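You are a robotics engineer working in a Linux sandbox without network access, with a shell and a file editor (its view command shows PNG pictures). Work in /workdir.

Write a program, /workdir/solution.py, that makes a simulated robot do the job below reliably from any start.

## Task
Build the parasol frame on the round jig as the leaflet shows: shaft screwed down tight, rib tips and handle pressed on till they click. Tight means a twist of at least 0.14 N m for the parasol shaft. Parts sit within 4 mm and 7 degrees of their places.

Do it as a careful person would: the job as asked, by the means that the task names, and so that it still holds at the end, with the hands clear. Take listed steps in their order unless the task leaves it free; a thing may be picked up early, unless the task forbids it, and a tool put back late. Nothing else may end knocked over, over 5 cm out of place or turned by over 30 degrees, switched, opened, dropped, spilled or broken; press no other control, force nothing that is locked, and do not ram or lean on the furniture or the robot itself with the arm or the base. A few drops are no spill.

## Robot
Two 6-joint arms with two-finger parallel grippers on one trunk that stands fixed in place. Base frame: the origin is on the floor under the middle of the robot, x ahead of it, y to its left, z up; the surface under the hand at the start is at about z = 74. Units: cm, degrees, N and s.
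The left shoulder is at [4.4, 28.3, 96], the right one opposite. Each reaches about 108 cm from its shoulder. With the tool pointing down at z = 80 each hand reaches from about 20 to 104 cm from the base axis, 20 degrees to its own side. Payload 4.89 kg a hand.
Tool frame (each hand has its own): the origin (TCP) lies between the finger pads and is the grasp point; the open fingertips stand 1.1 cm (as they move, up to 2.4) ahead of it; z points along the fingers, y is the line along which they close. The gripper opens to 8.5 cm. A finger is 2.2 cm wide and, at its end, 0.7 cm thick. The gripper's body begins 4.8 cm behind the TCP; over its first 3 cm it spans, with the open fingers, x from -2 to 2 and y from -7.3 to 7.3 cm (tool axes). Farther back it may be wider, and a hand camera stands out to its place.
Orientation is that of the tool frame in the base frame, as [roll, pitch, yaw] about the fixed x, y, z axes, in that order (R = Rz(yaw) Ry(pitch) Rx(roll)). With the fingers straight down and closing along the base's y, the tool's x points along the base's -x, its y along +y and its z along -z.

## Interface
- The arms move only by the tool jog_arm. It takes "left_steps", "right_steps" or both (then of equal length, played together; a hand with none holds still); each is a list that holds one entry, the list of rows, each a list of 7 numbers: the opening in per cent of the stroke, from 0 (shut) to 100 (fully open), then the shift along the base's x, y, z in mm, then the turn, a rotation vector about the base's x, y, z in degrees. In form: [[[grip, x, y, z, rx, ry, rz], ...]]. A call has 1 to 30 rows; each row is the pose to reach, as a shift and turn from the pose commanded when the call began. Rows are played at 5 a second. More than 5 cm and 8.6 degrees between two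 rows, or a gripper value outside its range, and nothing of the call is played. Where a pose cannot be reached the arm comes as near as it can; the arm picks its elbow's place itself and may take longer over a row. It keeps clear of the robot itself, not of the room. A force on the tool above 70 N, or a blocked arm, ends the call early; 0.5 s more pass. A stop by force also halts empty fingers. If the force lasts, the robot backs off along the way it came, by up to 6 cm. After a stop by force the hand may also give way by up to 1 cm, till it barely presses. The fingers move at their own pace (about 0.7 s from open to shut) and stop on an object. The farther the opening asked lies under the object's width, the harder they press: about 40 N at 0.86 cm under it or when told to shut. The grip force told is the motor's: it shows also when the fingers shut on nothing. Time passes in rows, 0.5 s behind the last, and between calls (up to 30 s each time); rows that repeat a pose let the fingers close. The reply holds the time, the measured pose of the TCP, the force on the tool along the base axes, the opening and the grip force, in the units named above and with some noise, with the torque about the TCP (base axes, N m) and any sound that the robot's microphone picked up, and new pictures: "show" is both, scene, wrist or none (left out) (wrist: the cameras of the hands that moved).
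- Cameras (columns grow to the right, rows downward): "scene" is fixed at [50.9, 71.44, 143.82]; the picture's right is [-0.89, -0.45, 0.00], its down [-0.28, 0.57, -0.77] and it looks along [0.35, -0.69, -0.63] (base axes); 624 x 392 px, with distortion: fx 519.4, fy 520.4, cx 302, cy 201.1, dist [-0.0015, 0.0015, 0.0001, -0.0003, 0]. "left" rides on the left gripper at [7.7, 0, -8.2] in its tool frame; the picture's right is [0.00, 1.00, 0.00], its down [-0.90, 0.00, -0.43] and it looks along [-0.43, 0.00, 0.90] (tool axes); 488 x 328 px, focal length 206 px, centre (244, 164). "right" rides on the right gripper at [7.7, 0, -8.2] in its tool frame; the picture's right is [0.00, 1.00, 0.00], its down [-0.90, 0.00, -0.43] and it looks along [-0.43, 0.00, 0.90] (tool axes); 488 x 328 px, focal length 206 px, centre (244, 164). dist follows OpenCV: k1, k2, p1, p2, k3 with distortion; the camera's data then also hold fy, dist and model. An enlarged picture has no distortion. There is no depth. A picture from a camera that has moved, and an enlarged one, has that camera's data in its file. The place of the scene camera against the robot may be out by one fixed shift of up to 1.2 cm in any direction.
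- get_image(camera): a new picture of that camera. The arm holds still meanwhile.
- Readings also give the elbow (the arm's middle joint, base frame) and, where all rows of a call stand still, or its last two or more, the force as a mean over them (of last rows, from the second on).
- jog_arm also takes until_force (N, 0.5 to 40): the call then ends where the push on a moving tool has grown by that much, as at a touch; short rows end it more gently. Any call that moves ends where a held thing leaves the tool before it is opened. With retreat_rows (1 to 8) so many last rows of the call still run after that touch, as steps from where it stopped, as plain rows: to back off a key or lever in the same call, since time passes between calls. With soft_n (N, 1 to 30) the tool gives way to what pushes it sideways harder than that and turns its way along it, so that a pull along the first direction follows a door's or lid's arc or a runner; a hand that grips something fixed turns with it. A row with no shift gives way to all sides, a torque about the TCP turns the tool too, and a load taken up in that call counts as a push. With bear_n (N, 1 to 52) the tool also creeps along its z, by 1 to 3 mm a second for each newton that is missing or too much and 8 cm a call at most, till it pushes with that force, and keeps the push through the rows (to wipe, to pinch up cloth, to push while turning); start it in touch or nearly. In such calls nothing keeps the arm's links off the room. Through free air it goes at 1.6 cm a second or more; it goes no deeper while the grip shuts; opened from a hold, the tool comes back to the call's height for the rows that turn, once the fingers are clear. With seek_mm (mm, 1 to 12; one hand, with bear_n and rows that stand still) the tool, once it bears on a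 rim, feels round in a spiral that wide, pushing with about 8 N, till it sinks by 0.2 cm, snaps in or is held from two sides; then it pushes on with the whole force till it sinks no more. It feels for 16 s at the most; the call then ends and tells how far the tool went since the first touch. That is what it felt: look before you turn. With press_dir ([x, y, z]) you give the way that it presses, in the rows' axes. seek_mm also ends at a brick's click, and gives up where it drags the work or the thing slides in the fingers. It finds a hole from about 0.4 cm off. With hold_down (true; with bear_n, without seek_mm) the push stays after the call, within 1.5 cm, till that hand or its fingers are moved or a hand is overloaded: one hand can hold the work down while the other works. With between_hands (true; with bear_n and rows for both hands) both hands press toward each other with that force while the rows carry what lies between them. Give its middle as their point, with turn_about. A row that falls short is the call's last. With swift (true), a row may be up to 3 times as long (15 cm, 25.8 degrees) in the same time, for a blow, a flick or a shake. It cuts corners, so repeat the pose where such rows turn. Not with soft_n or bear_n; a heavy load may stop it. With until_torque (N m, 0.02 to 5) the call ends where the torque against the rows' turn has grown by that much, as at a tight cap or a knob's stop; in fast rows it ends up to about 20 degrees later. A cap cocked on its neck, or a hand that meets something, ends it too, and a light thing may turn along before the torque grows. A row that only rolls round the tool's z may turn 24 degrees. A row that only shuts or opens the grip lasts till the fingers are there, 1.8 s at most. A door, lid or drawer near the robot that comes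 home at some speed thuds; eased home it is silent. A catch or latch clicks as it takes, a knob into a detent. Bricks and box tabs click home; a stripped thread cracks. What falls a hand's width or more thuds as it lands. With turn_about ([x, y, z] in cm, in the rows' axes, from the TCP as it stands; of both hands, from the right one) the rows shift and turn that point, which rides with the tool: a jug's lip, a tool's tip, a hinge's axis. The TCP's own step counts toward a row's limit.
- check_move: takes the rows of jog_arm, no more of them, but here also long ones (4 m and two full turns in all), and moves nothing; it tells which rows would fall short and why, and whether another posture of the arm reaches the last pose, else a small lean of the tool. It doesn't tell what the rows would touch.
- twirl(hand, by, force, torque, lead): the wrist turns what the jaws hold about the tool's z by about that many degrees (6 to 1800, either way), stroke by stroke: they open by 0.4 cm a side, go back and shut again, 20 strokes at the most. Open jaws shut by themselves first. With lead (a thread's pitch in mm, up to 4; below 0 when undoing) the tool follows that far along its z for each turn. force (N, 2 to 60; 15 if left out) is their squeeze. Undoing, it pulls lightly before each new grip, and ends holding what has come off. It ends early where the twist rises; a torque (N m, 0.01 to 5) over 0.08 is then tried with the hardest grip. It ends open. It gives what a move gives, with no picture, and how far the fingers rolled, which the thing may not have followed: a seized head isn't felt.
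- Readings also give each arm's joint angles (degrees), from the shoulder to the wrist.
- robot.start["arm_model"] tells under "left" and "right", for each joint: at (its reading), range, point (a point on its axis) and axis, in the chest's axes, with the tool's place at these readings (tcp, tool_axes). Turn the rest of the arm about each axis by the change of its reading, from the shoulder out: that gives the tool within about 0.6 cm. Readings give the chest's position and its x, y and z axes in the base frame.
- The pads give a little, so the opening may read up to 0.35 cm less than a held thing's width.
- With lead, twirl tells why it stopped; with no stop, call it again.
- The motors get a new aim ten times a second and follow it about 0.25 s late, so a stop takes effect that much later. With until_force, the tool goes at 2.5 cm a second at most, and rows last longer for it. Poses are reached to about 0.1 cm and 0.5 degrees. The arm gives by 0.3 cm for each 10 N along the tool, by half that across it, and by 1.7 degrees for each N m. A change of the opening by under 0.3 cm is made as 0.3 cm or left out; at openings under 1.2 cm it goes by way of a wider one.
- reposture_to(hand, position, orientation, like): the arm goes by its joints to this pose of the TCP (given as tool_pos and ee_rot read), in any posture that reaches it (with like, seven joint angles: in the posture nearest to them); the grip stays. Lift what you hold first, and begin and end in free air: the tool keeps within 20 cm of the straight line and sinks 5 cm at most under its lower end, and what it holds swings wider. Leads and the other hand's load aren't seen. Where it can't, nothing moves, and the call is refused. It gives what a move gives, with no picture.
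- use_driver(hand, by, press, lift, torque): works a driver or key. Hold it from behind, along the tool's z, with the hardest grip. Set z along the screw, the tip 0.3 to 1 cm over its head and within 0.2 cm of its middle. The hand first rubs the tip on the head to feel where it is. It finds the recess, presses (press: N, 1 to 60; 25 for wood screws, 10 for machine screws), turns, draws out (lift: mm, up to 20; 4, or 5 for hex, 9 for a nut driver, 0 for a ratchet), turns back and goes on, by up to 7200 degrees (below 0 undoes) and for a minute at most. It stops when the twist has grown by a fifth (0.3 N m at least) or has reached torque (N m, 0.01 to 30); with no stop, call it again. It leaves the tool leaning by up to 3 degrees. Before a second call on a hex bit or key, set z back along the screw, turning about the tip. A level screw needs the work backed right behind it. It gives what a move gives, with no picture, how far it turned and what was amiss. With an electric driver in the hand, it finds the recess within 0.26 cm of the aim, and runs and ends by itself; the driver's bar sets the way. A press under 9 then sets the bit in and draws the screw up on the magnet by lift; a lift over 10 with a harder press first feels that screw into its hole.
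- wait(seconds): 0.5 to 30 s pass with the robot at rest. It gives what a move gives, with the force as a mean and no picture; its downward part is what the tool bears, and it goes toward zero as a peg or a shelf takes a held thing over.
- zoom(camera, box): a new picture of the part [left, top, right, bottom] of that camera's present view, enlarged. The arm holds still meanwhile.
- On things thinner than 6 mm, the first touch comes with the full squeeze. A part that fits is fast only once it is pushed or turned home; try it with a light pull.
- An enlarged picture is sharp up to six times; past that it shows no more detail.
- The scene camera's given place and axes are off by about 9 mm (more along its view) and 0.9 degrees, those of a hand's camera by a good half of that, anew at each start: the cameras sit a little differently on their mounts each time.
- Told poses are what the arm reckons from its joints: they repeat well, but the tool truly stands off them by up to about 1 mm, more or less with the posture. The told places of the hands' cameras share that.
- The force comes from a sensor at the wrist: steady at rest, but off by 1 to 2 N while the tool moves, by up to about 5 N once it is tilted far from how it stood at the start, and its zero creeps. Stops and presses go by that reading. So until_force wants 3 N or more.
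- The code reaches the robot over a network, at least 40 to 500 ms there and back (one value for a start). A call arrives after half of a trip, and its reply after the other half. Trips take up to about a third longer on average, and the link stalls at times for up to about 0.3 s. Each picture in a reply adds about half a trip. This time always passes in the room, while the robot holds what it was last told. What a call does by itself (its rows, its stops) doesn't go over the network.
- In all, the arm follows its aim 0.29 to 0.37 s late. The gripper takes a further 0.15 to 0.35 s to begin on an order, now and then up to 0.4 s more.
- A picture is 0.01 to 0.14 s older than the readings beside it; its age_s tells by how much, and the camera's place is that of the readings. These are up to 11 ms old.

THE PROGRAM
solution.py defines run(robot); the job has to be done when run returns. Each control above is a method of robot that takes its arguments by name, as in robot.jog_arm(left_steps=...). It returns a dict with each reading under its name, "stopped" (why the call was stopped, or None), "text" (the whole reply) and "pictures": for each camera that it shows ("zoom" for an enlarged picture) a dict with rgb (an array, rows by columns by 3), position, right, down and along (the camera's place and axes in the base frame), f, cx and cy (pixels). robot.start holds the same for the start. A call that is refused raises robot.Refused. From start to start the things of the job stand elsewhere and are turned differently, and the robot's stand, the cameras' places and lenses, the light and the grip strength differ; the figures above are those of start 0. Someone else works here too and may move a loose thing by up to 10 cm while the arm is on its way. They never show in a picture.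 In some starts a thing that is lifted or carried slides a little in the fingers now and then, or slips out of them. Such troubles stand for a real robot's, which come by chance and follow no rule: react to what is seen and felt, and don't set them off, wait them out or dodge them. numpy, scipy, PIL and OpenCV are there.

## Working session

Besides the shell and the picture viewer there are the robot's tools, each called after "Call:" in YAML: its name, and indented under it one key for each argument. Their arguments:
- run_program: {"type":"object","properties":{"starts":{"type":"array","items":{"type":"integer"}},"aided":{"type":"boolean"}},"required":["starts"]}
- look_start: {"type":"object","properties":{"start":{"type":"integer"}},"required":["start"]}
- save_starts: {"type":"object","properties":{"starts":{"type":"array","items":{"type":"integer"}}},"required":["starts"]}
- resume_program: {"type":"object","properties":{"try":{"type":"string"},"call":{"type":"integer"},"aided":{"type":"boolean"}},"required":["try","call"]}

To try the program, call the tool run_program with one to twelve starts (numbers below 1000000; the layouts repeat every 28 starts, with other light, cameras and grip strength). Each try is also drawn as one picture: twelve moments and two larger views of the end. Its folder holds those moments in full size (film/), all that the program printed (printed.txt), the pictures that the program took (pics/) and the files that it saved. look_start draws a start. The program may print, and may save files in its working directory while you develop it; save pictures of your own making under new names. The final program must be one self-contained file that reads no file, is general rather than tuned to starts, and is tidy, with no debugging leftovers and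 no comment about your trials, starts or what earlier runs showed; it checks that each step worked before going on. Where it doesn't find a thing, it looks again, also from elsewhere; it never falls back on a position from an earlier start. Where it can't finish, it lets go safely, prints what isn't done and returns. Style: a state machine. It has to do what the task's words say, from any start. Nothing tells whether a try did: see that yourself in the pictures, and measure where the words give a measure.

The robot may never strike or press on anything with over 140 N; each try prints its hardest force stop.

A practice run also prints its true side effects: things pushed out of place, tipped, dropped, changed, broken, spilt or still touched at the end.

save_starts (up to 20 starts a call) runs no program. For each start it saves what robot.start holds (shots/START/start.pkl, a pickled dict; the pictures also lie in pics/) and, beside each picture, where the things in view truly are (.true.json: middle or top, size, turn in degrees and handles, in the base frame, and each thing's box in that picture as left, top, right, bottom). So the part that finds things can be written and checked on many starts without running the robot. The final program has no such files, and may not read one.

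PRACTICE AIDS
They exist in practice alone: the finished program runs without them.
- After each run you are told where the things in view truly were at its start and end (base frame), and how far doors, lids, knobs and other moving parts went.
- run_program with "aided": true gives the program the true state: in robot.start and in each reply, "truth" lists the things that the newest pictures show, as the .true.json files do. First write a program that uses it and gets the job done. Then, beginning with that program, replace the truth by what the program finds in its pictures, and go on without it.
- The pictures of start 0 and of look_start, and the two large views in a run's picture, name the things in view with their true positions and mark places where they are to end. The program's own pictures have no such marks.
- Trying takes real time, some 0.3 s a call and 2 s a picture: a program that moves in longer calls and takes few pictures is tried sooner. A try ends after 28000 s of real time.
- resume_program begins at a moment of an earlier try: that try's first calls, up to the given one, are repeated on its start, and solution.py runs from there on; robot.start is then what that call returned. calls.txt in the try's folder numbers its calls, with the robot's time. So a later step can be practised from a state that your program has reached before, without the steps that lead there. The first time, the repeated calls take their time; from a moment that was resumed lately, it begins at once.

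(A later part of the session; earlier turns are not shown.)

```bash
cd /workdir && cat src/f_motion.py src/g_planning.py
```

```text
# ---------------------------------------------------------------- moving the arms

TRAVEL_MARGIN = 2.2


class Arm:
    """One arm with its gripper; `load` is the thing it holds and `hold` that thing's pose in the tool frame."""

    def __init__(self, cell, side):
        self.cell, self.side, self.sign = cell, side, 1 if side == "right" else -1
        self.opening = min(self.width, STROKE)
        self.load = self.hold = None

    def reading(self, name):
        return np.array(self.cell.readings[f"{self.side}_{name}"], float)

    @property
    def pose(self):
        return frame(self.reading("tool_pos"), Rotation.from_euler("xyz", self.reading("ee_rot"), True).as_matrix())

    @property
    def joints(self):
        return np.delete(self.reading("joint angles"), 2)

    @property
    def width(self):
        return float(self.reading("gripper_width"))

    @property
    def force(self):
        return self.reading("wrist_force")

    @property
    def other(self):
        return self.cell.left if self is self.cell.right else self.cell.right

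    @property
    def solids(self):
        return moved(self.pose, hand_solids(self.width)) + [capsule(*link) for link in forward(self.sign, self.joints)[1]]

    def clearance(self, joints, solids, width, cargo=None):
        """Smallest distance of arm, hand and cargo (balls in the tool frame) from the solids, for each posture."""
        pose, links = forward(self.sign, joints)
        hand = hand_balls(round(width, 1))
        hand = hand if cargo is None else np.vstack([hand, cargo])
        centres = [apply(pose, hand[:, :3])] + [np.linspace(a, b, 7, axis=-2) for a, b, _ in links]
        radii = np.concatenate([hand[:, 3]] + [np.full(7, radius) for *_, radius in links])
        return gaps(solids, np.concatenate(centres, -2), radii).min(-1)

    def room(self, joints, solids):
        cargo = None if self.load is None else carried(self.load.kind, self.hold)
        return self.clearance(joints, solids, self.width, cargo)

    def jog(self, poses, start=None, **options):
        """Plays poses as rows; returns why the call stopped early, or None."""
        offsets, turns = difference(np.asarray(poses), self.pose if start is None else start)
        rows = np.column_stack([np.full(len(offsets), 100 * self.opening / STROKE), 10 * offsets, turns])
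        return self.cell.call("jog_arm", **{f"{self.side}_steps": [rows.tolist()]}, **options)["stopped"]

    def grip(self, opening):
        self.opening = float(np.clip(opening, 0, STROKE))
        self.jog([self.pose] * 3)

    def line(self, target, step=1.5, rest=2, **options):
        """Goes straight to a pose at `step` cm a row, and stays there for `rest` rows."""
        start = self.pose
        offset, rotation = difference(target, start)
        count = int(np.clip(np.ceil(max(norm(offset) / step, norm(rotation) / 6)), 1, 30 - rest))
        shares = np.minimum(np.arange(1, count + rest + 1) / count, 1)
        return self.jog([about(origin(start), twist(share * np.r_[offset, rotation])) @ start for share in shares],
                        **options)

    def settle(self, target, tolerance=0.025):
        """Takes out what is left of the distance to a pose in free air."""
        for _ in range(4):
            offset, rotation = difference(target, self.pose)
            if norm(offset) < tolerance and norm(rotation) < 8 * tolerance:
                return
            self.line(target)

    def sweep(self, goal):
        """Turns the joints evenly to a posture, easing in and out."""
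        path = np.linspace(self.joints, goal, 120)
        poses = forward(self.sign, path)[0]
        offsets, turns = difference(poses[1:], poses[:-1])
        effort = np.maximum.reduce([norm(offsets, axis=1) / 4.2, norm(turns, axis=1) / 7.5,
                                    np.abs(np.diff(path, axis=0)).max(1) / 9 + 1e-6])
        effort = np.r_[0, np.cumsum(effort)]
        speeds = np.r_[0.4, np.ones(int(np.ceil(effort[-1]))), 0.6, 0.25, 0, 0]
        shares = np.interp(np.cumsum(speeds) / speeds.sum() * effort[-1], effort, np.linspace(0, 1, 120))
        rows = forward(self.sign, path[0] + np.outer(np.r_[0, shares], goal - path[0]))[0]
        for first in range(1, len(rows), 30):
            stopped = self.jog(rows[first:first + 30], rows[first - 1])
            if stopped:
                raise Trouble(f"the {self.side} arm stopped on its way: {stopped}")

    def route(self, goal):
        """Postures that lead to the goal clear of everything known, by a roadmap that is checked lazily."""
        solids = self.cell.obstacles(self)
        nodes = np.array([self.joints, goal])
        room = self.room(nodes, solids)
        if room[1] < 0:
            raise Trouble(f"no room for the {self.side} arm where it has to go")

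        def passable(i, j):
            length = np.abs(nodes[j] - nodes[i]) @ JOINT_LEVER
            shares = np.linspace(0, 1, int(length / 2.5) + 5)
            path = nodes[i] + np.outer(shares, nodes[j] - nodes[i])
            need = np.minimum(room[i] + 0.04 * length * shares, room[j] + 0.04 * length * shares[::-1])
            return (self.room(path, solids) > np.minimum(need - 0.15, TRAVEL_MARGIN)).all()

        if passable(0, 1):
            return [goal]
        ends = forward(self.sign, nodes)[0]
        raised = [frame(up * Z + back * unit(shoulder(self.sign) - origin(end))) @ end
                  for end in ends for up in (0, 5, 11, 18, 26) for back in (0, 6, 14, 26) if up or back]
        detours = inverse(self.sign, np.array(raised + [end @ shift(z=-back) for end in ends for back in (5, 12)]))
        detours = np.vstack([detours[np.isfinite(detours[:, 0])], self.cell.home(self)])
        random = np.random.default_rng(0)
        a, b = random.choice(detours, (2, 80))
        detours = np.vstack([detours, a + (b - a) * random.random(a.shape)])
        spare = self.room(detours, solids)
        nodes, room = np.vstack([nodes, detours[spare > TRAVEL_MARGIN]]), np.r_[room, spare[spare > TRAVEL_MARGIN]]
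        costs = norm((nodes[:, None] - nodes) * JOINT_LEVER, axis=-1) + 12
        checked = set()
        for _ in range(400):
            before = dijkstra(costs, indices=0, return_predecessors=True)[1]
            if before[1] < 0:
                break
            way = [1]
            while way[0] != 0:
                way.insert(0, before[way[0]])
            for i, j in zip(way, way[1:]):
                if (i, j) not in checked and not passable(i, j):
                    costs[i, j] = costs[j, i] = 0
                    break
                checked.add((i, j))
            else:
                return nodes[way[1:]]
        raise Trouble(f"no free way for the {self.side} arm")

    def travel(self, target):
        goal = inverse(self.sign, target)
        if np.isnan(goal[0]):
            raise Trouble(f"a pose is out of the {self.side} arm's reach")
        if np.abs(goal - self.joints).max() > 0.5:
            for posture in self.route(goal):
                self.sweep(posture)


def carried(kind, hold):
    return np.column_stack([apply(hold, kind.balls[:, :3]), kind.balls[:, 3]])


class Cell:
    """The robot with its latest readings, and what is known of the things round it."""

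    def __init__(self, robot):
        self.robot, self.readings = robot, dict(robot.start)
        self.left, self.right = self.arms = Arm(self, "left"), Arm(self, "right")
        self.furniture, self.things = [], []

    def call(self, control, **arguments):
        reply = getattr(self.robot, control)(**arguments)
        self.readings.update(reply)
        for arm in self.arms:
            if arm.load:
                arm.load.pose = arm.pose @ arm.hold
        return reply

    def scenery(self, *without):
        return self.furniture + [solid for thing in self.things if thing not in without for solid in thing.solids]

    def obstacles(self, arm, *without):
        return self.scenery(arm.load, *without) + arm.other.solids

    @staticmethod
    def home(arm):
        return inverse(arm.sign, shift(48, -27 * arm.sign, 106) @ DOWN)
# ---------------------------------------------------------------- choosing grips

PAD_POINTS = [(0, 1.1, 0), (0, 0.7, 0.3), (0, 0.33, 0.8), (0.55, 0.5, 1.2), (-0.55, 0.5, 1.2),
              (0.6, 0.18, 2.0), (-0.6, 0.18, 2.0), (0.85, 0.22, 2.8), (-0.85, 0.22, 2.8)]
PLAY = 0.9
LIFT = 3.5


class Grasps(NamedTuple):
    poses: np.ndarray
    widths: np.ndarray
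    costs: np.ndarray


class Carry(NamedTuple):
    """One arm takes a part with the tool at `pick` and brings it to `goal`; `hold` is its pose in the tool frame."""
    cost: float
    arm: Arm
    width: float
    hold: np.ndarray
    pick: np.ndarray
    goal: np.ndarray


def grasp_pose(station, tilt, aside, depth):
    return station.pose @ turn(Y, tilt) @ DOWN @ shift(-aside, 0, depth - fingertip(station.width))


@lru_cache(maxsize=None)
def grasps(kind):
    """All tool poses, in the part's frame, in which only the pads touch it."""
    found = []
    for station in kind.stations:
        hand = balls(hand_solids(station.width)[4:])
        for tilt, (aside, depth, cost) in itertools.product(range(-180, 180, 10), PAD_POINTS):
            pose = grasp_pose(station, tilt, aside, depth)
            if gaps(kind.solids, apply(pose, hand[:, :3]), hand[:, 3]).min() > 0.2:
                found.append((pose, station.width, station.cost + cost))
    return Grasps(*map(np.array, zip(*found)))


class Stop:
    """Costs of holding a part in each of several poses (columns) with each grasp (rows), and of coming to them."""

    def __init__(self, arm, options, poses, way_out, solids):
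        self.arm, self.options, self.solids = arm, options, solids
        self.tools = poses @ options.poses[:, None]
        self.joints = np.stack([inverse(arm.sign, frame(share * way_out) @ self.tools) for share in (0, 0.5, 1)], 2)
        lean = angle_between(self.tools[..., :3, 2], -Z)
        self.costs = strain(self.joints).max(2) + (lean / 50) ** 2 + 2 * np.abs(self.tools[..., 2, 1])
        self.costs[~(np.ptp(self.joints, axis=2).max(-1) < 60)] = np.inf

    def check(self, rows):
        """Adds the cost of tight clearance to these rows."""
        for width in set(self.options.widths[rows]):
            chosen = np.zeros(self.costs.shape, bool)
            chosen[rows[self.options.widths[rows] == width]] = True
            chosen &= np.isfinite(self.costs)
            if chosen.any():
                room = self.arm.clearance(self.joints[chosen], self.solids, width + PLAY).min(1)
                self.costs[chosen] += np.where(room > 0.07, 2.0 * np.maximum(0.6 - room, 0), np.inf)


def best_carry(options, goals, take, give):
    """The cheapest grasp that serves at both stops, or None."""
    checked = np.zeros(len(options.costs), bool)
    while True:
        total = options.costs + take.costs.min(1) + give.costs.min(1)
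        order = np.argsort(total)[:np.isfinite(total).sum()]
        if not len(order):
            return None
        if checked[order[0]]:
            row = order[0]
            return Carry(total[row], take.arm, options.widths[row], inv(options.poses[row]),
                         take.tools[row, take.costs[row].argmin()], goals[give.costs[row].argmin()])
        rows = order[~checked[order]][:12]
        take.check(rows)
        give.check(rows[np.isfinite(take.costs[rows].min(1))])
        checked[rows] = True


def plan_carry(arm, part, start, goals, way_out):
    options, solids = grasps(part.kind), arm.cell.scenery(part)
    spins = turn(Z, np.arange(0, 360, 15)) if part.kind is not RIB else np.eye(4)[None]
    return best_carry(options, goals, Stop(arm, options, start @ spins, LIFT * Z, solids), Stop(arm, options, goals, way_out, solids))
```

```bash
cd /workdir && cat dev/off.py dev/exp.py tools/mk.sh tools/mont.py tools/showlog.py
```

```text
import glob,pickle,sys,time
for f in sorted(glob.glob('/workdir/src/*.py')): exec(compile(open(f).read(),f,'exec'))
sys.path.insert(0,'/workdir/tools')
from mont import mont
np.set_printoptions(precision=3,suppress=True,linewidth=200)
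def logview(l,lenses):
    class Rb: start=l['read']
    c=Cell(Rb); v=View(l,lenses[l['side']],c.left.solids+c.right.solids); v.tag=l['tag']; v.side=l['side']; return v
def show(v,gs,s=2,reach=.2,crop=False):
    im=cv2.resize((255*np.clip(v.rgb[...,::-1]/230,0,1)**.8).astype('u1'),None,fx=s,fy=s,interpolation=cv2.INTER_CUBIC); A=[]
    for g in gs:
        P,F,O,_=g.edges(v,np.zeros(3),reach); A.append(v.pixels(P)) if len(P) else 0
        for p,f,o in zip(P,F,O):
            cv2.circle(im,tuple(np.round((v.pixels(p)+.5)*s-.5).astype(int).tolist()),1 if s>1 else 0,(0,255,255) if o==o else (255,0,255),-1)
            if o==o and s>1: cv2.circle(im,tuple(np.round((v.pixels(p+o*f)+.5)*s-.5).astype(int).tolist()),0,(255,255,0))
    if v.pose[2,1]>0: im=im[::-1,::-1].copy()
    return im
def six(M): return np.r_[origin(M),rotation_vector(M[:3,:3])]
import pickle
np.set_printoptions(precision=2,suppress=True,linewidth=200)
LOG=[]
CAM=frame((7.7,0,-8.2),Rotation.from_matrix(np.array([[0,1,0],[-.9024,0,-.4309],[-.4309,0,.9024]]).T).as_matrix())
def tell(a,tag=''):
    r=a.cell.readings; s=a.side
    snd=[l for l in r['text'].split('\n') if not l.startswith(('left','right','t:','chest','stopped'))]
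    print(tag,r['t'],r[s+'_tool_pos'],r[s+'_ee_rot'],'F',r[s+'_wrist_force'],'M',r[s+'_moment'],'w',r[s+'_gripper_width'],r[s+'_grip_force'],(r['stopped'] or '')[:70],*snd)
def truth(c,name,near=None):
    T=[t for t in c.readings.get('truth',[]) if t['name'].endswith(name)]
    if near is not None: T=sorted(T,key=lambda t:norm(np.array(t['centre'])-near))[:1]
    return [(t['centre'],t.get('yaw'),t.get('tilt')) for t in T]
def zoom(a,target,mag,tag=''):
    v=apply(inv(a.pose@CAM),target); u,w=244+206*v[0]/v[2],164+206*v[1]/v[2]; hw,hh=244/mag,164/mag
    u=np.clip(u,hw,488-hw); w=np.clip(w,hh,328-hh)
    r=a.cell.call('zoom',camera=a.side,box=[int(round(x)) for x in (u-hw,w-hh,u+hw,w+hh)])
    LOG.append(dict(r['pictures']['zoom'],tag=tag,side=a.side,read={k:v for k,v in a.cell.readings.items() if k not in('pictures','text')}))
def observe(a,target,az,pitch,dist,mag,tag=''):
    best=None; sol=a.cell.obstacles(a)
    C=[];cost=[]
    for da in(0,-15,15,-30,30,-50,50):
     for dp in (0,-10,-20,-30):
      for dd in(0,5,10,18):
       for roll in range(0,360,30):
        C.append(frame(target)@turn(Z,az+da)@turn(Y,180-pitch-dp)@shift(z=-dist-dd)@turn(Z,roll)@inv(CAM)); cost.append(abs(da)/15+abs(dp)/10+dd/8)
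    C=np.array(C); q=inverse(a.sign,C); cost=np.array(cost)+strain(q)/3; ok=np.isfinite(cost); C,q,cost=C[ok],q[ok],cost[ok]
    cost+=norm((q-a.joints)*JOINT_LEVER,axis=1)/80+100*(a.room(q,sol)<2.5)+10*((C@CAM)[:,2,1]<.5)
    a.travel(C[cost.argmin()]); zoom(a,target,mag,tag)
def park(a): a.travel(forward(a.sign,a.cell.home(a))[0])
def scene0(robot):
    c=Cell(robot); J=shift(82.2,1.0,74)
    c.furniture=[block((61,125),(-58.6,70),(60,74)),block((119,140),(-80,80),(0,200)),block((20,140),(-80,-59),(0,200))]
    T=lambda k,p:(c.things.append(Thing(k,p)),c.things[-1])[1]
    c.jig=T(JIG,J); T(LEAFLET,shift(99.05,3.96,74.5))
    c.crown=T(CROWN,shift(67.4,-12.4,74)@turn(Z,-132)); c.keeper=T(KEEPER,shift(97.6,-43.8,74)); c.runner=T(RUNNER,shift(94.3,-7.9,74))
    c.shaft=T(SHAFT,shift(75.8,-25.2,74.4)); T(STAND,shift(75.8,-25.2,74)@turn(Z,-91))
    T(TRAY,shift(68.2,-32,74)@turn(Z,3)); RK=shift(79.7,26.65,74)@turn(Z,-18.8); T(RACK,RK)
    c.ribs=[T(RIB,RK@shift(RIB_PIN[0]-9.9,3.1*(k-2.5),RIB_PIN[1]-2.5)) for k in range(6)]
    c.tips=[T(TIP,shift(67.8,-24.3,75.25)@turn(Z,3)@shift(-1.3,-3.1*k,0)@turn(Y,90)) for k in range(6)]
    return c,J
def G(st,tilt,depth,px=0): return st.pose@turn(Y,tilt)@DOWN@shift(-px,0,depth-fingertip(st.width))
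def up(p,h): return shift(z=h)@p
def pick(a,t,P,w,gap=1.2,lift=4,sq=1.0):
    a.opening=min(8.5,w+gap); a.travel(up(P,lift)); a.line(P); a.settle(P); tell(a,'at')
    a.grip(w-sq); tell(a,'grip'); a.load=t; a.hold=inv(P)@t.pose; a.line(up(P,lift),.6); tell(a,'lift')
def run(robot):
    try: main(robot)
    finally: pickle.dump(LOG,open('log.pkl','wb'))
def ribs_done(c,J):
    c.crown.pose=J@turn(Z,30)@shift(z=1.6)
    for k in range(6): c.ribs[k].pose=J@FORKS[k]@shift(RIB_PIN[0],0,RIB_PIN[1])
def extra(c):
    print('   |',[l for l in c.readings['text'].split('\n') if not l.startswith(('left_','right_','t:','chest'))])
import time
SP=turn(Z,np.arange(0,360,15))
def plan(a,t,goal,h):
    t0=time.time(); p=plan_carry(a,t,t.pose,goal@SP,h*goal[:3,2])
    if p is None: print('no plan',time.time()-t0); return
    Q=p.goal@inv(p.hold)
    print('plan',t.kind.name,round(p.cost,1),'pick z',p.pick[:3,2],inverse(a.sign,p.pick).round(),'place z',Q[:3,2],inverse(a.sign,Q).round(),origin(p.hold),round(time.time()-t0,1)); return p
def shaft_done(c,J):
    ribs_done(c,J); c.keeper.pose=J@shift(z=5); c.shaft.pose=J@shift(z=5.9)
    c.handle=Thing(HANDLE,shift(88.4,-25.8,75.37)@turn(Z,-73)@turn(Y,86.4)@shift(z=-2.75)); c.things.append(c.handle)
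#!/bin/bash
# usage: mk.sh files...  -> solution.py
cd /workdir; rm -f solution.py; for f in "$@"; do cat $f >> solution.py; echo -e "\n" >> solution.py; done; python3 -m py_compile solution.py && echo built
import sys, cv2, numpy as np
def mont(files, out, cols=3, scale=1.0, label=True):
    ims=[cv2.imread(f) if isinstance(f,str) else f for f in files]
    ims=[cv2.resize(i,None,fx=scale,fy=scale,interpolation=cv2.INTER_CUBIC if scale>1 else cv2.INTER_AREA) for i in ims]
    h=max(i.shape[0] for i in ims); w=max(i.shape[1] for i in ims)
    rows=(len(ims)+cols-1)//cols
    M=np.zeros((rows*h,cols*w,3),np.uint8)
    for k,i in enumerate(ims):
        r,c=divmod(k,cols)
        M[r*h:r*h+i.shape[0],c*w:c*w+i.shape[1]]=i
        if label and isinstance(files[k],str):
            p=files[k].split('/')
            cv2.putText(M,(p[-3] if len(p)>2 else '')+'/'+p[-1][:-4],(c*w+3,r*h+12),0,0.4,(0,255,255),1)
    cv2.imwrite(out,M)
if __name__=='__main__':
    mont(sys.argv[4:],sys.argv[1],int(sys.argv[2]),float(sys.argv[3]))
import pickle,sys,cv2,numpy as np
sys.path.insert(0,'tools')
from mont import mont
L=pickle.load(open(sys.argv[1],'rb'))
idx=eval(sys.argv[2])
ims=[]
for i in idx:
    im=L[i]['rgb'][...,::-1]
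    if L[i]['down'][2]>0: im=im[::-1,::-1]
    im=np.ascontiguousarray((255*(im/255.)**0.7).astype('u1'))
    cv2.putText(im,'%d %s'%(i,L[i]['tag']),(3,12),0,.45,(0,255,255)); ims.append(im)
mont(ims,sys.argv[3],int(sys.argv[4]),float(sys.argv[5]) if len(sys.argv)>5 else 1)
```

View /workdir/start0/pics/000_scene.png

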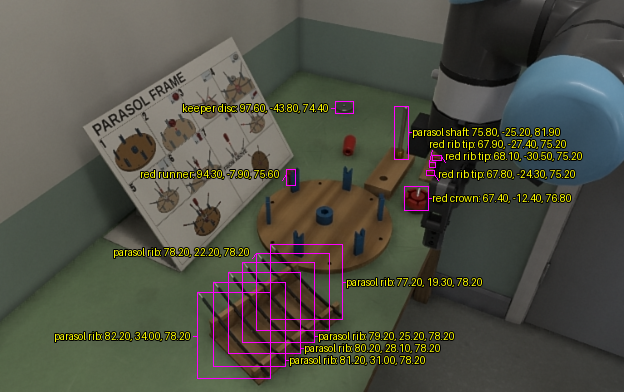

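```bash
cd /workdir && ls shots/0 shots/0/pics && cat shots/0/pics/*scene*.true.json | head -c 5000; cat tmp/c1.py tmp/c2.py tmp/c3.py
```

```text
shots/0:
pics
start.pkl

shots/0/pics:
000_left.json
000_left.png
000_left.true.json
000_right.json
000_right.png
000_right.true.json
000_scene.json
000_scene.png
000_scene.true.json
{"time_s": 0.0, "things": [{"name": "red crown", "centre": [67.4, -12.4, 76.8], "size": [5.2, 5.2, 5.6], "yaw": -132.0, "tilt": 0, "foot_top_z": [74.0, 79.6], "box": [404, 186, 428, 210]}, {"name": "parasol rib", "centre": [82.2, 34.0, 78.2], "size": [3.1, 0.4, 17.6], "yaw": -19.0, "tilt": 68, "foot_top_z": [73.5, 82.9], "box": [197, 292, 270, 378]}, {"name": "parasol rib", "centre": [81.2, 31.0, 78.2], "size": [3.1, 0.4, 17.6], "yaw": -19.0, "tilt": 68, "foot_top_z": [73.5, 82.9], "box": [213, 282, 285, 366]}, {"name": "parasol rib", "centre": [80.2, 28.1, 78.2], "size": [3.1, 0.4, 17.6], "yaw": -19.0, "tilt": 68, "foot_top_z": [73.5, 82.9], "box": [228, 272, 300, 353]}, {"name": "parasol rib", "centre": [79.2, 25.2, 78.2], "size": [3.1, 0.4, 17.6], "yaw": -19.0, "tilt": 68, "foot_top_z": [73.5, 82.9], "box": [242, 262, 314, 342]}, {"name": "parasol rib", "centre": [78.2, 22.2, 78.2], "size": [3.1, 0.4, 17.6], "yaw": -19.0, "tilt": 68, "foot_top_z": [73.5, 82.9], "box": [256, 253, 329, 330]}, {"name": "parasol rib", "centre": [77.2, 19.3, 78.2], "size": [3.1, 0.4, 17.6], "yaw": -19.0, "tilt": 68, "foot_top_z": [73.5, 82.9], "box": [270, 244, 342, 319]}, {"name": "keeper disc", "centre": [97.6, -43.8, 74.4], "size": [4.8, 4.8, 0.9], "yaw": -157.0, "tilt": 0, "foot_top_z": [74.0, 74.9], "box": [335, 101, 353, 113]}, {"name": "red runner", "centre": [94.3, -7.9, 75.6], "size": [2.4, 2.4, 3.2], "yaw": 33.0, "tilt": 0, "foot_top_z": [74.0, 77.2], "box":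 [286, 169, 295, 185]}, {"name": "red rib tip", "centre": [67.8, -24.3, 75.2], "size": [1.0, 0.9, 2.6], "yaw": -87.0, "tilt": 90, "foot_top_z": [74.8, 75.7], "box": [426, 170, 434, 175]}, {"name": "red rib tip", "centre": [67.9, -27.4, 75.2], "size": [1.0, 0.9, 2.6], "yaw": -87.0, "tilt": 90, "foot_top_z": [74.8, 75.7], "box": [429, 162, 435, 167]}, {"name": "red rib tip", "centre": [68.1, -30.5, 75.2], "size": [1.0, 0.9, 2.6], "yaw": -87.0, "tilt": 90, "foot_top_z": [74.8, 75.7], "box": [432, 155, 441, 160]}, {"name": "red rib tip", "centre": [68.3, -33.6, 75.2], "size": [1.0, 0.9, 2.6], "yaw": -87.0, "tilt": 90, "foot_top_z": [74.8, 75.7]}, {"name": "red rib tip", "centre": [68.4, -36.7, 75.2], "size": [1.0, 0.9, 2.6], "yaw": -87.0, "tilt": 90, "foot_top_z": [74.8, 75.7]}, {"name": "red rib tip", "centre": [68.6, -39.8, 75.2], "size": [1.0, 0.9, 2.6], "yaw": -87.0, "tilt": 90, "foot_top_z": [74.8, 75.7]}, {"name": "parasol shaft", "centre": [75.8, -25.2, 81.9], "size": [2.0, 2.0, 15.0], "yaw": -91.0, "tilt": 0, "foot_top_z": [74.4, 89.4], "box": [394, 106, 408, 159]}]}exec(open('/workdir/dev/off.py').read())
L=pickle.load(open('runs/004_start0/log.pkl','rb')); out={}
for side in('right','left'):
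  for name,sel in(('high full',lambda l,i:i%2==0 and l['read'][side+'_tool_pos'][2]>92),('all full',lambda l,i:i%2==0),('all',lambda l,i:True)):
    lens=Lens(); vs=[logview(l,{side:lens}) for i,l in enumerate(L) if l['side']==side and sel(l,i)]
    g=Guess(JIG,shift(82,0.5,74),(2,2,1,0,0,5)); t=time.time()
    refine([g],vs,1.2,lens=lens); refine([g],vs,.3,lens=lens)
    print(side,name,len(vs),six(g.pose)[[0,1,2,5]],six(lens.mount),round(lens.scale,4),round(g.support,2),round(time.time()-t,1))
  out[side]=lens
  mont([show(vs[i],[g]) for i in(4,5,24,25)],'tmp/m.png',2,.75)
pickle.dump({k:(l.mount,l.scale) for k,l in out.items()},open('tmp/lens0.pkl','wb'))
exec(open('/workdir/dev/off.py').read())
LN={k:Lens(*v) for k,v in pickle.load(open('tmp/lens0.pkl','rb')).items()}
LN['left'].gain=np.array([.85/.88,1,.77/.73])
Ls={r:pickle.load(open(f'runs/{r:03d}_start0/log.pkl','rb')) for r in(4,5,7,9,11,13,14)}
V=lambda r,*I:[logview(Ls[r][i],LN) for i in I]
J=shift(82.21,1.01,74)
def prof(g,vs,bins,reach=.25):
    A=[]
    for v in vs:
        gg=Guess(g.kind,g.pose,(.05,.05,.05,0,0,0)); refine([gg],[v],.2,drift=0)
        P,F,O,_=gg.edges(v,np.zeros(3),reach); ok=O==O
        A.append(np.c_[apply(inv(gg.pose),P[ok]+O[ok,None]*F[ok]),F[ok]@gg.pose[:3,:3],O[ok]])
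    A=np.vstack(A); side=abs(A[:,5])<.75
    print(g.kind.name,six(g.pose),round(g.support,2),'ends',np.median(A[A[:,5]<-.8,6]).round(3),np.median(A[A[:,5]>.8,6]).round(3))
    print([(round(z,2),float(np.median(norm(A[m,:2],axis=1)).round(2))) for z in bins.tolist() for m in [side&(abs(A[:,2]-z)<(bins[1]-bins[0])/2)] if m.any()])
if __name__=='__main__':
    ims=[]
    for k in(TIP,HANDLE,RUNNER,SHAFT,KEEPER): k.detail=300
    for kind,pose,vs,bins,sl in[
      (TIP,J@FORKS[4]@shift(RIB_PIN[0],0,RIB_PIN[1])@RIB_END,V(13,9),np.arange(0,2.7,.12),3),
      (HANDLE,J@shift(z=18.77),V(11,5),np.arange(0,5.7,.25),0),
      (RUNNER,shift(94.3,-7.9,74),V(5,20,23,54,59,64),np.arange(0,3.3,.15),0),
      (CROWN,shift(67.4,-12.4,74)@turn(Z,-132),V(5,21,24),np.arange(0,3.5,.2),0),
      (KEEPER,shift(97.6,-43.8,74),V(5,55,60,65),np.arange(0,1,.2),0),
      (SHAFT,J@shift(z=5.9),V(9,7)+V(11,0),np.arange(0,15,1.),0)]:
        g=Guess(kind,pose,(.1,.1,.1 if kind in(TIP,HANDLE) else 0,sl,0,0)); refine([g],vs,.4); prof(g,vs,bins); ims.append(show(vs[0],[g]))
    mont(ims,'tmp/m.png',3,.66)
__name__='x'
exec(open('/workdir/tmp/c2.py').read())
RK=shift(79.7,26.65,74)@turn(Z,-18.8)
full=[v for v in V(4,*range(0,96,2))]
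def dims(make,d0,pose,vs,reach=.4,slack=(.5,.5,0,0,0,2),eps=.02):
    d=np.array(d0,float)
    for it in range(4):
        g=Guess(make(d),pose,slack); refine([g],vs,reach); pose=g.pose
        A=[];b=[]
        base=np.vstack(list(g.kind.shapes.values())[0])
        D=[(np.vstack(list(make(d+eps*e).shapes.values())[0])-base)/eps for e in np.eye(len(d))]
        I,K=np.array([(i,j) for i in range(len(base)) for j in range(i) if i//8==j//8]).T
        for v in vs:
            P,F,O,_=g.edges(v,np.zeros(3),reach); ok=O==O
            if not ok.any(): continue
            p=apply(inv(pose),P[ok]); f=F[ok]@pose[:3,:3]; e=base[K]-base[I]
            t=np.clip(((p[:,None]-base[I])*e).sum(-1)/(e*e).sum(-1),0,1); m=norm(base[I]+t[...,None]*e-p[:,None],axis=-1).argmin(1); t=t[np.arange(len(p)),m][:,None]
            A.append(np.stack([((Dk[I[m]]*(1-t)+Dk[K[m]]*t)*f).sum(1) for Dk in D],1)); b.append(O[ok])
        A=np.vstack(A); b=np.concatenate(b)
        d+=least_squares(lambda x:np.r_[A@x-b,.3*x],0*d,loss='cauchy',f_scale=.05).x
    print(g.kind.name,d,six(pose),round(g.support,2)); return g
ims=[]
g=dims(lambda d:wooden('rack',[block((d[0],d[1]),(-d[2],d[2]),(0,d[3])),block((d[4],d[5]),(-d[6],d[6]),(0,d[7])),block((d[8],d[9]),(-d[6],d[6]),(0,d[10]))]),[-8.1,4.9,9.3,.5,-7.25,-6.45,9.3,2.8,3.25,4.05,4.7],RK,full+V(5,*range(31,41)),slack=(0,0,0,0,0,0))
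ribs=[Guess(RIB,RK@shift(RIB_PIN[0]-9.9,3.1*(k-2.5),RIB_PIN[1]-2.5),(.3,.2,.1,0,1,1)) for k in range(6)]
refine(ribs,V(5,*range(31,40)),.3); [print(six(inv(RK)@r.pose),round(r.support,2)) for r in ribs]
ims+=[show(v,[g]+ribs) for v in V(5,31,33)]
g1=dims(lambda d:wooden('stand',[block((-d[0],d[0]),(-d[1],d[1]),(0,d[2]))]),[8,3,2.7],shift(75.9,-20.2,74)@turn(Z,-91),full+V(5,53,58,63))
g2=dims(lambda d:wooden('tray',[block((-d[0],d[0]),(-d[1],d[1]),(0,d[2]))]),[2.2,10,.8],shift(68.2,-32.05,74)@turn(Z,3),full+V(5,53,58,63))
g3=dims(lambda d:Kind('leaf',LEAFLET.solids,{paper:[apply(turn(Y,30+5*d[2]),corners((0,.2),(-d[0],d[0]),(0,d[1])))]}),[21,29.7,0],shift(99.05,3.96,74.5)@turn(Z,-1),full+V(5,53,58,63),.8,(.5,.5,.5,0,0,2))
ims+=[show(v,[g1,g2,g3]) for v in V(5,58)]
seat=[Guess(RIB,J@FORKS[k]@shift(RIB_PIN[0],0,RIB_PIN[1]),(.03,.1,.03,0,.3,1)) for k in range(6)]
for v in V(13,7)+V(11,7)+V(9,2):
    refine(seat,[v],.3); ims.append(show(v,seat))
mont(ims,'tmp/m.png',3,.66)
```

```bash
cd /workdir && cat dev/e1.py dev/e2.py dev/e3.py dev/e4.py dev/e5.py dev/e6.py; python3 tools/mont.py tmp/m.png 3 1.0 $(for i in 0 1 2 3 4 5 6 7 8 9 10 11; do ls shots/$i/pics/*scene.png; done)
```

```text
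def main(robot):
    c,J=scene0(robot); R,L=c.right,c.left
    print(truth(c,'crown'),truth(c,'rib'),truth(c,'handle'),truth(c,'tip'))
    st=CROWN.stations[0]
    P=c.crown.pose@turn(Z,150)@G(st,0,1.0)
    pick(R,c.crown,P,5.2)
    zoom(R,origin(c.crown.pose)+2*Z,1.5,'held'); print(truth(c,'crown'))
    goal=J@turn(Z,-150)@shift(z=1.6); Q=goal@inv(R.hold)
    R.travel(up(Q,2.6)); tell(R,'pre'); print(origin(up(Q,2.6)))
    for i in range(3): R.line(up(Q,2.6)); tell(R,'corr')
    observe(L,origin(J)+4*Z,-60,75,25,4,'pre'); print(truth(c,'crown'))
    R.line(up(Q,-.3),.15,until_force=5); tell(R,'in'); print(origin(Q)); print(c.readings['text'])
    zoom(L,origin(J)+4*Z,4,'in'); print(truth(c,'crown'))
    R.grip(6.5); R.load=None; R.line(up(Q,5)); zoom(L,origin(J)+4*Z,4,'rel'); print(truth(c,'crown'))
    zoom(R,origin(J)+4*Z,2,'rel')
    park(R)
    for k,az in enumerate([30,-30,90,-90,150,-150]):
        rib=c.ribs[k]; st=RIB.stations[0]
        flip=180 if az==150 else 0
        g=st.pose@turn(Z,flip)@DOWN@shift(0,0,.7-fingertip(.4))
        goal=J@turn(Z,az)@shift(RIB_PIN[0],0,RIB_PIN[1])
        if not np.isfinite(strain(inverse(-1,rib.pose@g))): g=g@turn(Z,180)
        Q=goal@g; print(az,inverse(-1,rib.pose@g),inverse(-1,Q))
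        if not np.isfinite(strain(inverse(-1,Q))): continue
        pick(L,rib,rib.pose@g,.4,1.0)
        if k==0: zoom(L,origin(rib.pose),2,'rib held')
        L.travel(up(Q,2.5)); L.settle(up(Q,2.5))
        if k==0: observe(R,origin(J)+4.5*Z,110,65,28,3,'pre')
        L.line(up(Q,-.2),.15,until_force=4); tell(L,'in'); print(origin(Q))
        L.grip(1.5); L.load=None; L.line(up(Q,4)); zoom(L,origin(J)+4.5*Z,2.5,'rib'); print(truth(c,'rib',apply(goal,[8,0,2])))
        if k==0: zoom(R,origin(J)+4.5*Z,3,'rib'); park(R)
def main(robot):
    c,J=scene0(robot); R,L=c.right,c.left; ribs_done(c,J)
    park(L)
    st=KEEPER.stations[0]
    g=G(st,-20,.35,-.6)
    P=c.keeper.pose@g; print(inverse(1,P), R.clearance(inverse(1,P),c.scenery(c.keeper),4.8))
    g=G(st,-25,.2,.6)
    c.keeper.pose=c.keeper.pose@turn(Z,-40); P=c.keeper.pose@g; print(inverse(1,P), R.clearance(inverse(1,P),c.scenery(c.keeper),4.8))
    pick(R,c.keeper,P,4.8)
    goal=J@turn(Z,25)@shift(z=5.0); Q=goal@g
    U=up(Q,3); R.travel(U); print(origin(U))
    for i in range(6): c.call('wait',seconds=.5); print('wait',*difference(U,R.pose))
    for i in range(4):
        o,w=difference(U,R.pose); R.line(about(origin(U),twist(.5*np.r_[o,w]))@R.pose); print('half',*difference(U,R.pose))
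    P0=R.pose
    for i in range(6):
        R.line(shift(0,.05,0)@R.pose); print('step',*difference(R.pose,P0))
    R.line(U); print(*difference(U,R.pose))
    observe(L,origin(J)+7*Z,-60,75,25,4,'pre'); print(truth(c,'keeper disc'))
    R.line(up(Q,-.3),.15,until_force=5); tell(R,'in'); print(origin(Q))
    zoom(L,origin(J)+6*Z,4,'in'); print(truth(c,'disc'))
    R.grip(6.); R.load=None; R.line(up(Q,5)); zoom(L,origin(J)+6*Z,4,'rel'); print(truth(c,'disc'))
    g=G(SHAFT.stations[0],0,1.5)
    pick(R,c.shaft,c.shaft.pose@g,1.0,1.5,5)
    goal=J@shift(z=5.9); Q=goal@g; print(inverse(1,Q))
    R.travel(up(Q,2.2)); R.line(up(Q,2.2)); zoom(L,origin(J)+7*Z,4,'pre'); print(truth(c,'shaft'))
    R.line(up(Q,-.3),.1,until_force=4); tell(R,'in'); print(origin(Q)); zoom(L,origin(J)+7*Z,4,'in'); print(truth(c,'shaft'))
    for i in range(3):
        c.call('twirl',hand='right',by=720,force=20,lead=1.5); tell(R,'tw'); extra(c); zoom(L,origin(J)+7*Z,4,'in'); print(truth(c,'shaft'))
def main(robot):
    c,J=scene0(robot); R,L=c.right,c.left; ribs_done(c,J)
    c.keeper.pose=J@shift(z=5); c.shaft.pose=J@shift(z=5.9)
    R.grip(3); R.line(shift(-1,-.5,4)@R.pose)
    def tq(): return R.reading('moment')[2]+np.cross(origin(R.pose)-origin(J),R.force)[2]/100
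    for st,tilt,n in((SHAFT.stations[0],-20,14),(Station(shift(z=2.8),2.0),-45,14)):
        g=G(st,tilt,1.2); P=lambda a:c.shaft.pose@turn(Z,a)@g
        print([a for a in range(-180,180,10) if np.isfinite(inverse(1,P(a))[0])])
        R.opening=st.width+2.5
        R.travel(P(90)@shift(z=-4) if tilt>-30 else P(90)@shift(z=-7)); R.line(P(90)); R.line(P(90)); print('open',round(tq(),3)); R.grip(0); tell(R,'shut')
        for k in range(1,n):
            R.line(P(90-8*k),until_torque=3); print(8*k,round(tq(),3),R.force,R.width,end=' '); c.call('get_image',camera='left'); print(truth(c,'shaft')[0][1:],truth(c,'crown')[0][1],R.cell.readings.get('sound'))
        R.grip(st.width+2.5); print('open',round(tq(),3)); R.line(R.pose@shift(z=-5))
    print(c.readings.keys())
def main(robot):
    c,J=scene0(robot); R,L=c.right,c.left; shaft_done(c,J)
    park(L)
    p=plan(R,c.runner,J@shift(z=9.9),11.7); Q=p.goal@inv(p.hold)
    pick(R,c.runner,p.pick,p.width,.9); R.travel(up(Q,11.7)); R.line(up(Q,11.7))
    observe(L,origin(J)+21*Z,-60,75,25,4,'pre'); print(truth(c,'runner'))
    R.line(up(Q,9),.15,until_force=5); tell(R,'in'); zoom(L,origin(J)+21*Z,4,'in')
    R.line(up(Q,-.2),.4,until_force=5); tell(R,'in'); print(origin(Q)); zoom(L,origin(J)+11*Z,4,'in'); print(truth(c,'runner'))
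    R.grip(p.width+1); R.load=None; R.line(R.pose@shift(z=-5))
    p=plan(R,c.handle,J@shift(z=17.9),3.7); Q=p.goal@inv(p.hold)
    pick(R,c.handle,p.pick,p.width,.9); R.travel(up(Q,3.7)); R.line(up(Q,3.7)); zoom(L,origin(J)+21*Z,4,'pre'); print(truth(c,'handle')); print(origin(Q))
    for i in range(5):
        R.line(up(Q,-2),.15,until_force=9); tell(R,'in'); extra(c)
        if R.force[2]>42: break
    zoom(L,origin(J)+21*Z,4,'in'); print(truth(c,'handle'))
    R.grip(p.width+1); R.load=None; R.line(R.pose@shift(z=-5)); zoom(L,origin(J)+21*Z,4,'rel'); print(truth(c,'handle'))
    goal=c.ribs[3].pose@RIB_END; ax=goal[:3,2]; t=c.tips[0]
    p=plan(R,t,goal,2); Q=p.goal@inv(p.hold)
    pick(R,t,p.pick,p.width,.9); zoom(R,origin(t.pose),3,'held'); R.travel(frame(2*ax)@Q); R.line(frame(2*ax)@Q); print(origin(Q))
    observe(L,origin(goal)+ax,-60,65,22,5,'pre'); print(truth(c,'tip',origin(goal)))
    for i in range(5):
        R.line(frame(-1.2*ax)@Q,.12,until_force=6); tell(R,'in'); extra(c); print((origin(R.pose)-origin(Q))@ax,R.force@ax)
        if R.force@ax>30: break
    zoom(L,origin(goal)+ax,5,'in')
    R.grip(p.width+1); R.load=None; R.line(R.pose@shift(z=-5)); zoom(L,origin(goal)+ax,5,'rel'); print(truth(c,'tip',origin(goal)),apply(goal,[0,0,1.3]))
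def main(robot):
    c,J=scene0(robot); R,L=c.right,c.left; shaft_done(c,J); c.things.remove(c.tips[0])
    p=plan(R,c.handle,J@shift(z=18.77),3.7); Q=p.goal@inv(p.hold)
    c.handle.pose=J@shift(z=18.77); c.runner.pose=J@shift(z=9.9)
    park(L); R.grip(4.5); R.travel(Q@shift(z=-5)); R.line(Q); R.line(Q); R.grip(0)
    for i in range(9):
        R.line(up(R.pose,-.2)); tell(R,'h')
        if R.force[2]>45: break
    print([k for k in c.readings if not k.startswith(('left','right'))])
    R.grip(4.5); R.line(R.pose@shift(z=-5))
    R.grip(1.3); P=shift(72,-36,76.4)@turn(Z,3)@DOWN
    P=shift(66,-15,76.4)@turn(Z,3)@DOWN
    R.travel(up(P,3)); R.line(up(P,.5)); R.line(up(P,-.6),.06,until_force=3); tell(R,'table'); R.line(up(P,4))
    for k,rb in((1,3),(2,4)):
        goal=c.ribs[rb].pose@RIB_END; ax=goal[:3,2]; t=c.tips[k]
        p=plan(R,t,goal,2); Q=p.goal@inv(p.hold)
        R.grip(1.5); R.travel(up(p.pick,3)); R.line(up(p.pick,.4)); R.line(up(p.pick,-.6),.06,until_force=3); tell(R,'rails')
        if k==1: observe(L,origin(t.pose),-15,85,22,6,'rails')
        R.grip(.7); tell(R,'grip')
        if k==1: zoom(L,origin(t.pose),6,'grip')
        R.grip(0); tell(R,'grip')
        if k==1: zoom(L,origin(t.pose),6,'grip')
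        R.load=t; R.hold=inv(R.pose)@t.pose; R.hold[1,3]=0; Q=p.goal@inv(frame(origin(R.hold),p.hold[:3,:3])); R.line(up(R.pose,3),.5); tell(R,'lift')
        if k==1: zoom(L,origin(t.pose),6,'lift'); park(L)
        R.travel(frame(2*ax)@Q); R.line(frame(2*ax)@Q)
        observe(L,origin(goal)+ax,-60 if k==1 else -10,65,22,5,'pre')
        R.line(frame(-.5*ax)@Q,.12,until_force=6); tell(R,'in'); zoom(L,origin(goal)+ax,5,'in')
        for i in range(7):
            R.line(frame(-.2*ax)@R.pose); tell(R,'%.2f %.1f'%((origin(R.pose)-origin(Q))@ax,R.force@ax))
            if R.force@ax>30: break
        R.line(frame(.02*(R.force@ax)*ax)@R.pose)
        R.grip(p.width+1); R.load=None; R.line(R.pose@shift(z=-5)); zoom(L,origin(goal)+ax,5,'rel'); print(truth(c,'tip',origin(goal)),apply(goal,[0,0,1.3]))
        park(L)
def main(robot):
    c,J=scene0(robot); R,L=c.right,c.left
    def s(tag):
        r=c.readings; print(tag,r['t'],'z',r['right_tool_pos'][2],'Fz',r['right_wrist_force'][2],'w',r['right_gripper_width'],r['right_grip_force'],'LEFT' if 'left the' in (r['stopped'] or '') else '',end=' | ')
    for w in (1.5,1.3,1.5,.7,0,1.6,.8,0,.9,1.9): R.grip(w); s('free%.1f'%w)
    print()
    def cycle(t,g,w,sq,tag,look=None,drop=None):
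        P=t.pose@g; R.opening=w+.9; R.travel(up(P,3)); R.line(up(P,.4)); R.line(up(P,.35)); R.line(up(P,-.6),.06,until_force=3); s(tag+' touch')
        for x in sq: R.grip(x); s('grip%.1f'%x)
        P=R.pose; R.line(up(P,.8),.3); s('lift')
        if look is not None: observe(L,origin(t.pose)+.8*Z,look,88,22,6,tag)
        c.call('wait',seconds=15); s('wait')
        if look is not None: zoom(L,origin(t.pose)+.8*Z,6,tag)
        if drop is not None:
            R.line(up(P,3)); P=frame(drop)@P; t.pose=frame(drop)@t.pose; R.line(up(P,3.8)); R.line(up(P,.5))
        if R.width>.3: R.line(up(P,-.3),.08,until_force=3); s('down')
        R.grip(w+.9); R.line(up(P,3)); zoom(R,origin(t.pose),3,'after'); print(truth(c,'tip',origin(t.pose)))
    side=lambda tilt,d=.25,px=0:G(Station(shift(z=1.3),1.),-90+tilt,d,px)
    cycle(c.tips[0],side(0),1,[.8],'A20',0)
    cycle(c.tips[1],side(0),1,[.5],'A28')
    cycle(c.tips[2],side(8,.1),1,[.8],'Atilt')
    end=G(Station(shift(z=1.3)@turn(Y,-90)@turn(Z,-90),2.6),0,.45)
    cycle(c.tips[0],end,2.6,[2.3],"END",None,(-1,5.5,-.8))
    t=c.tips[0]
    cycle(t,side(0,.5),1,[.8,0],'T40',0)
    cycle(t,side(15,.25),1,[.8],'T15')
    cycle(t,side(-30,.3,.6),1,[.8],'T-30')
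    cycle(t,side(-45,.3,.8),1,[.8,.4],'T-45')
```

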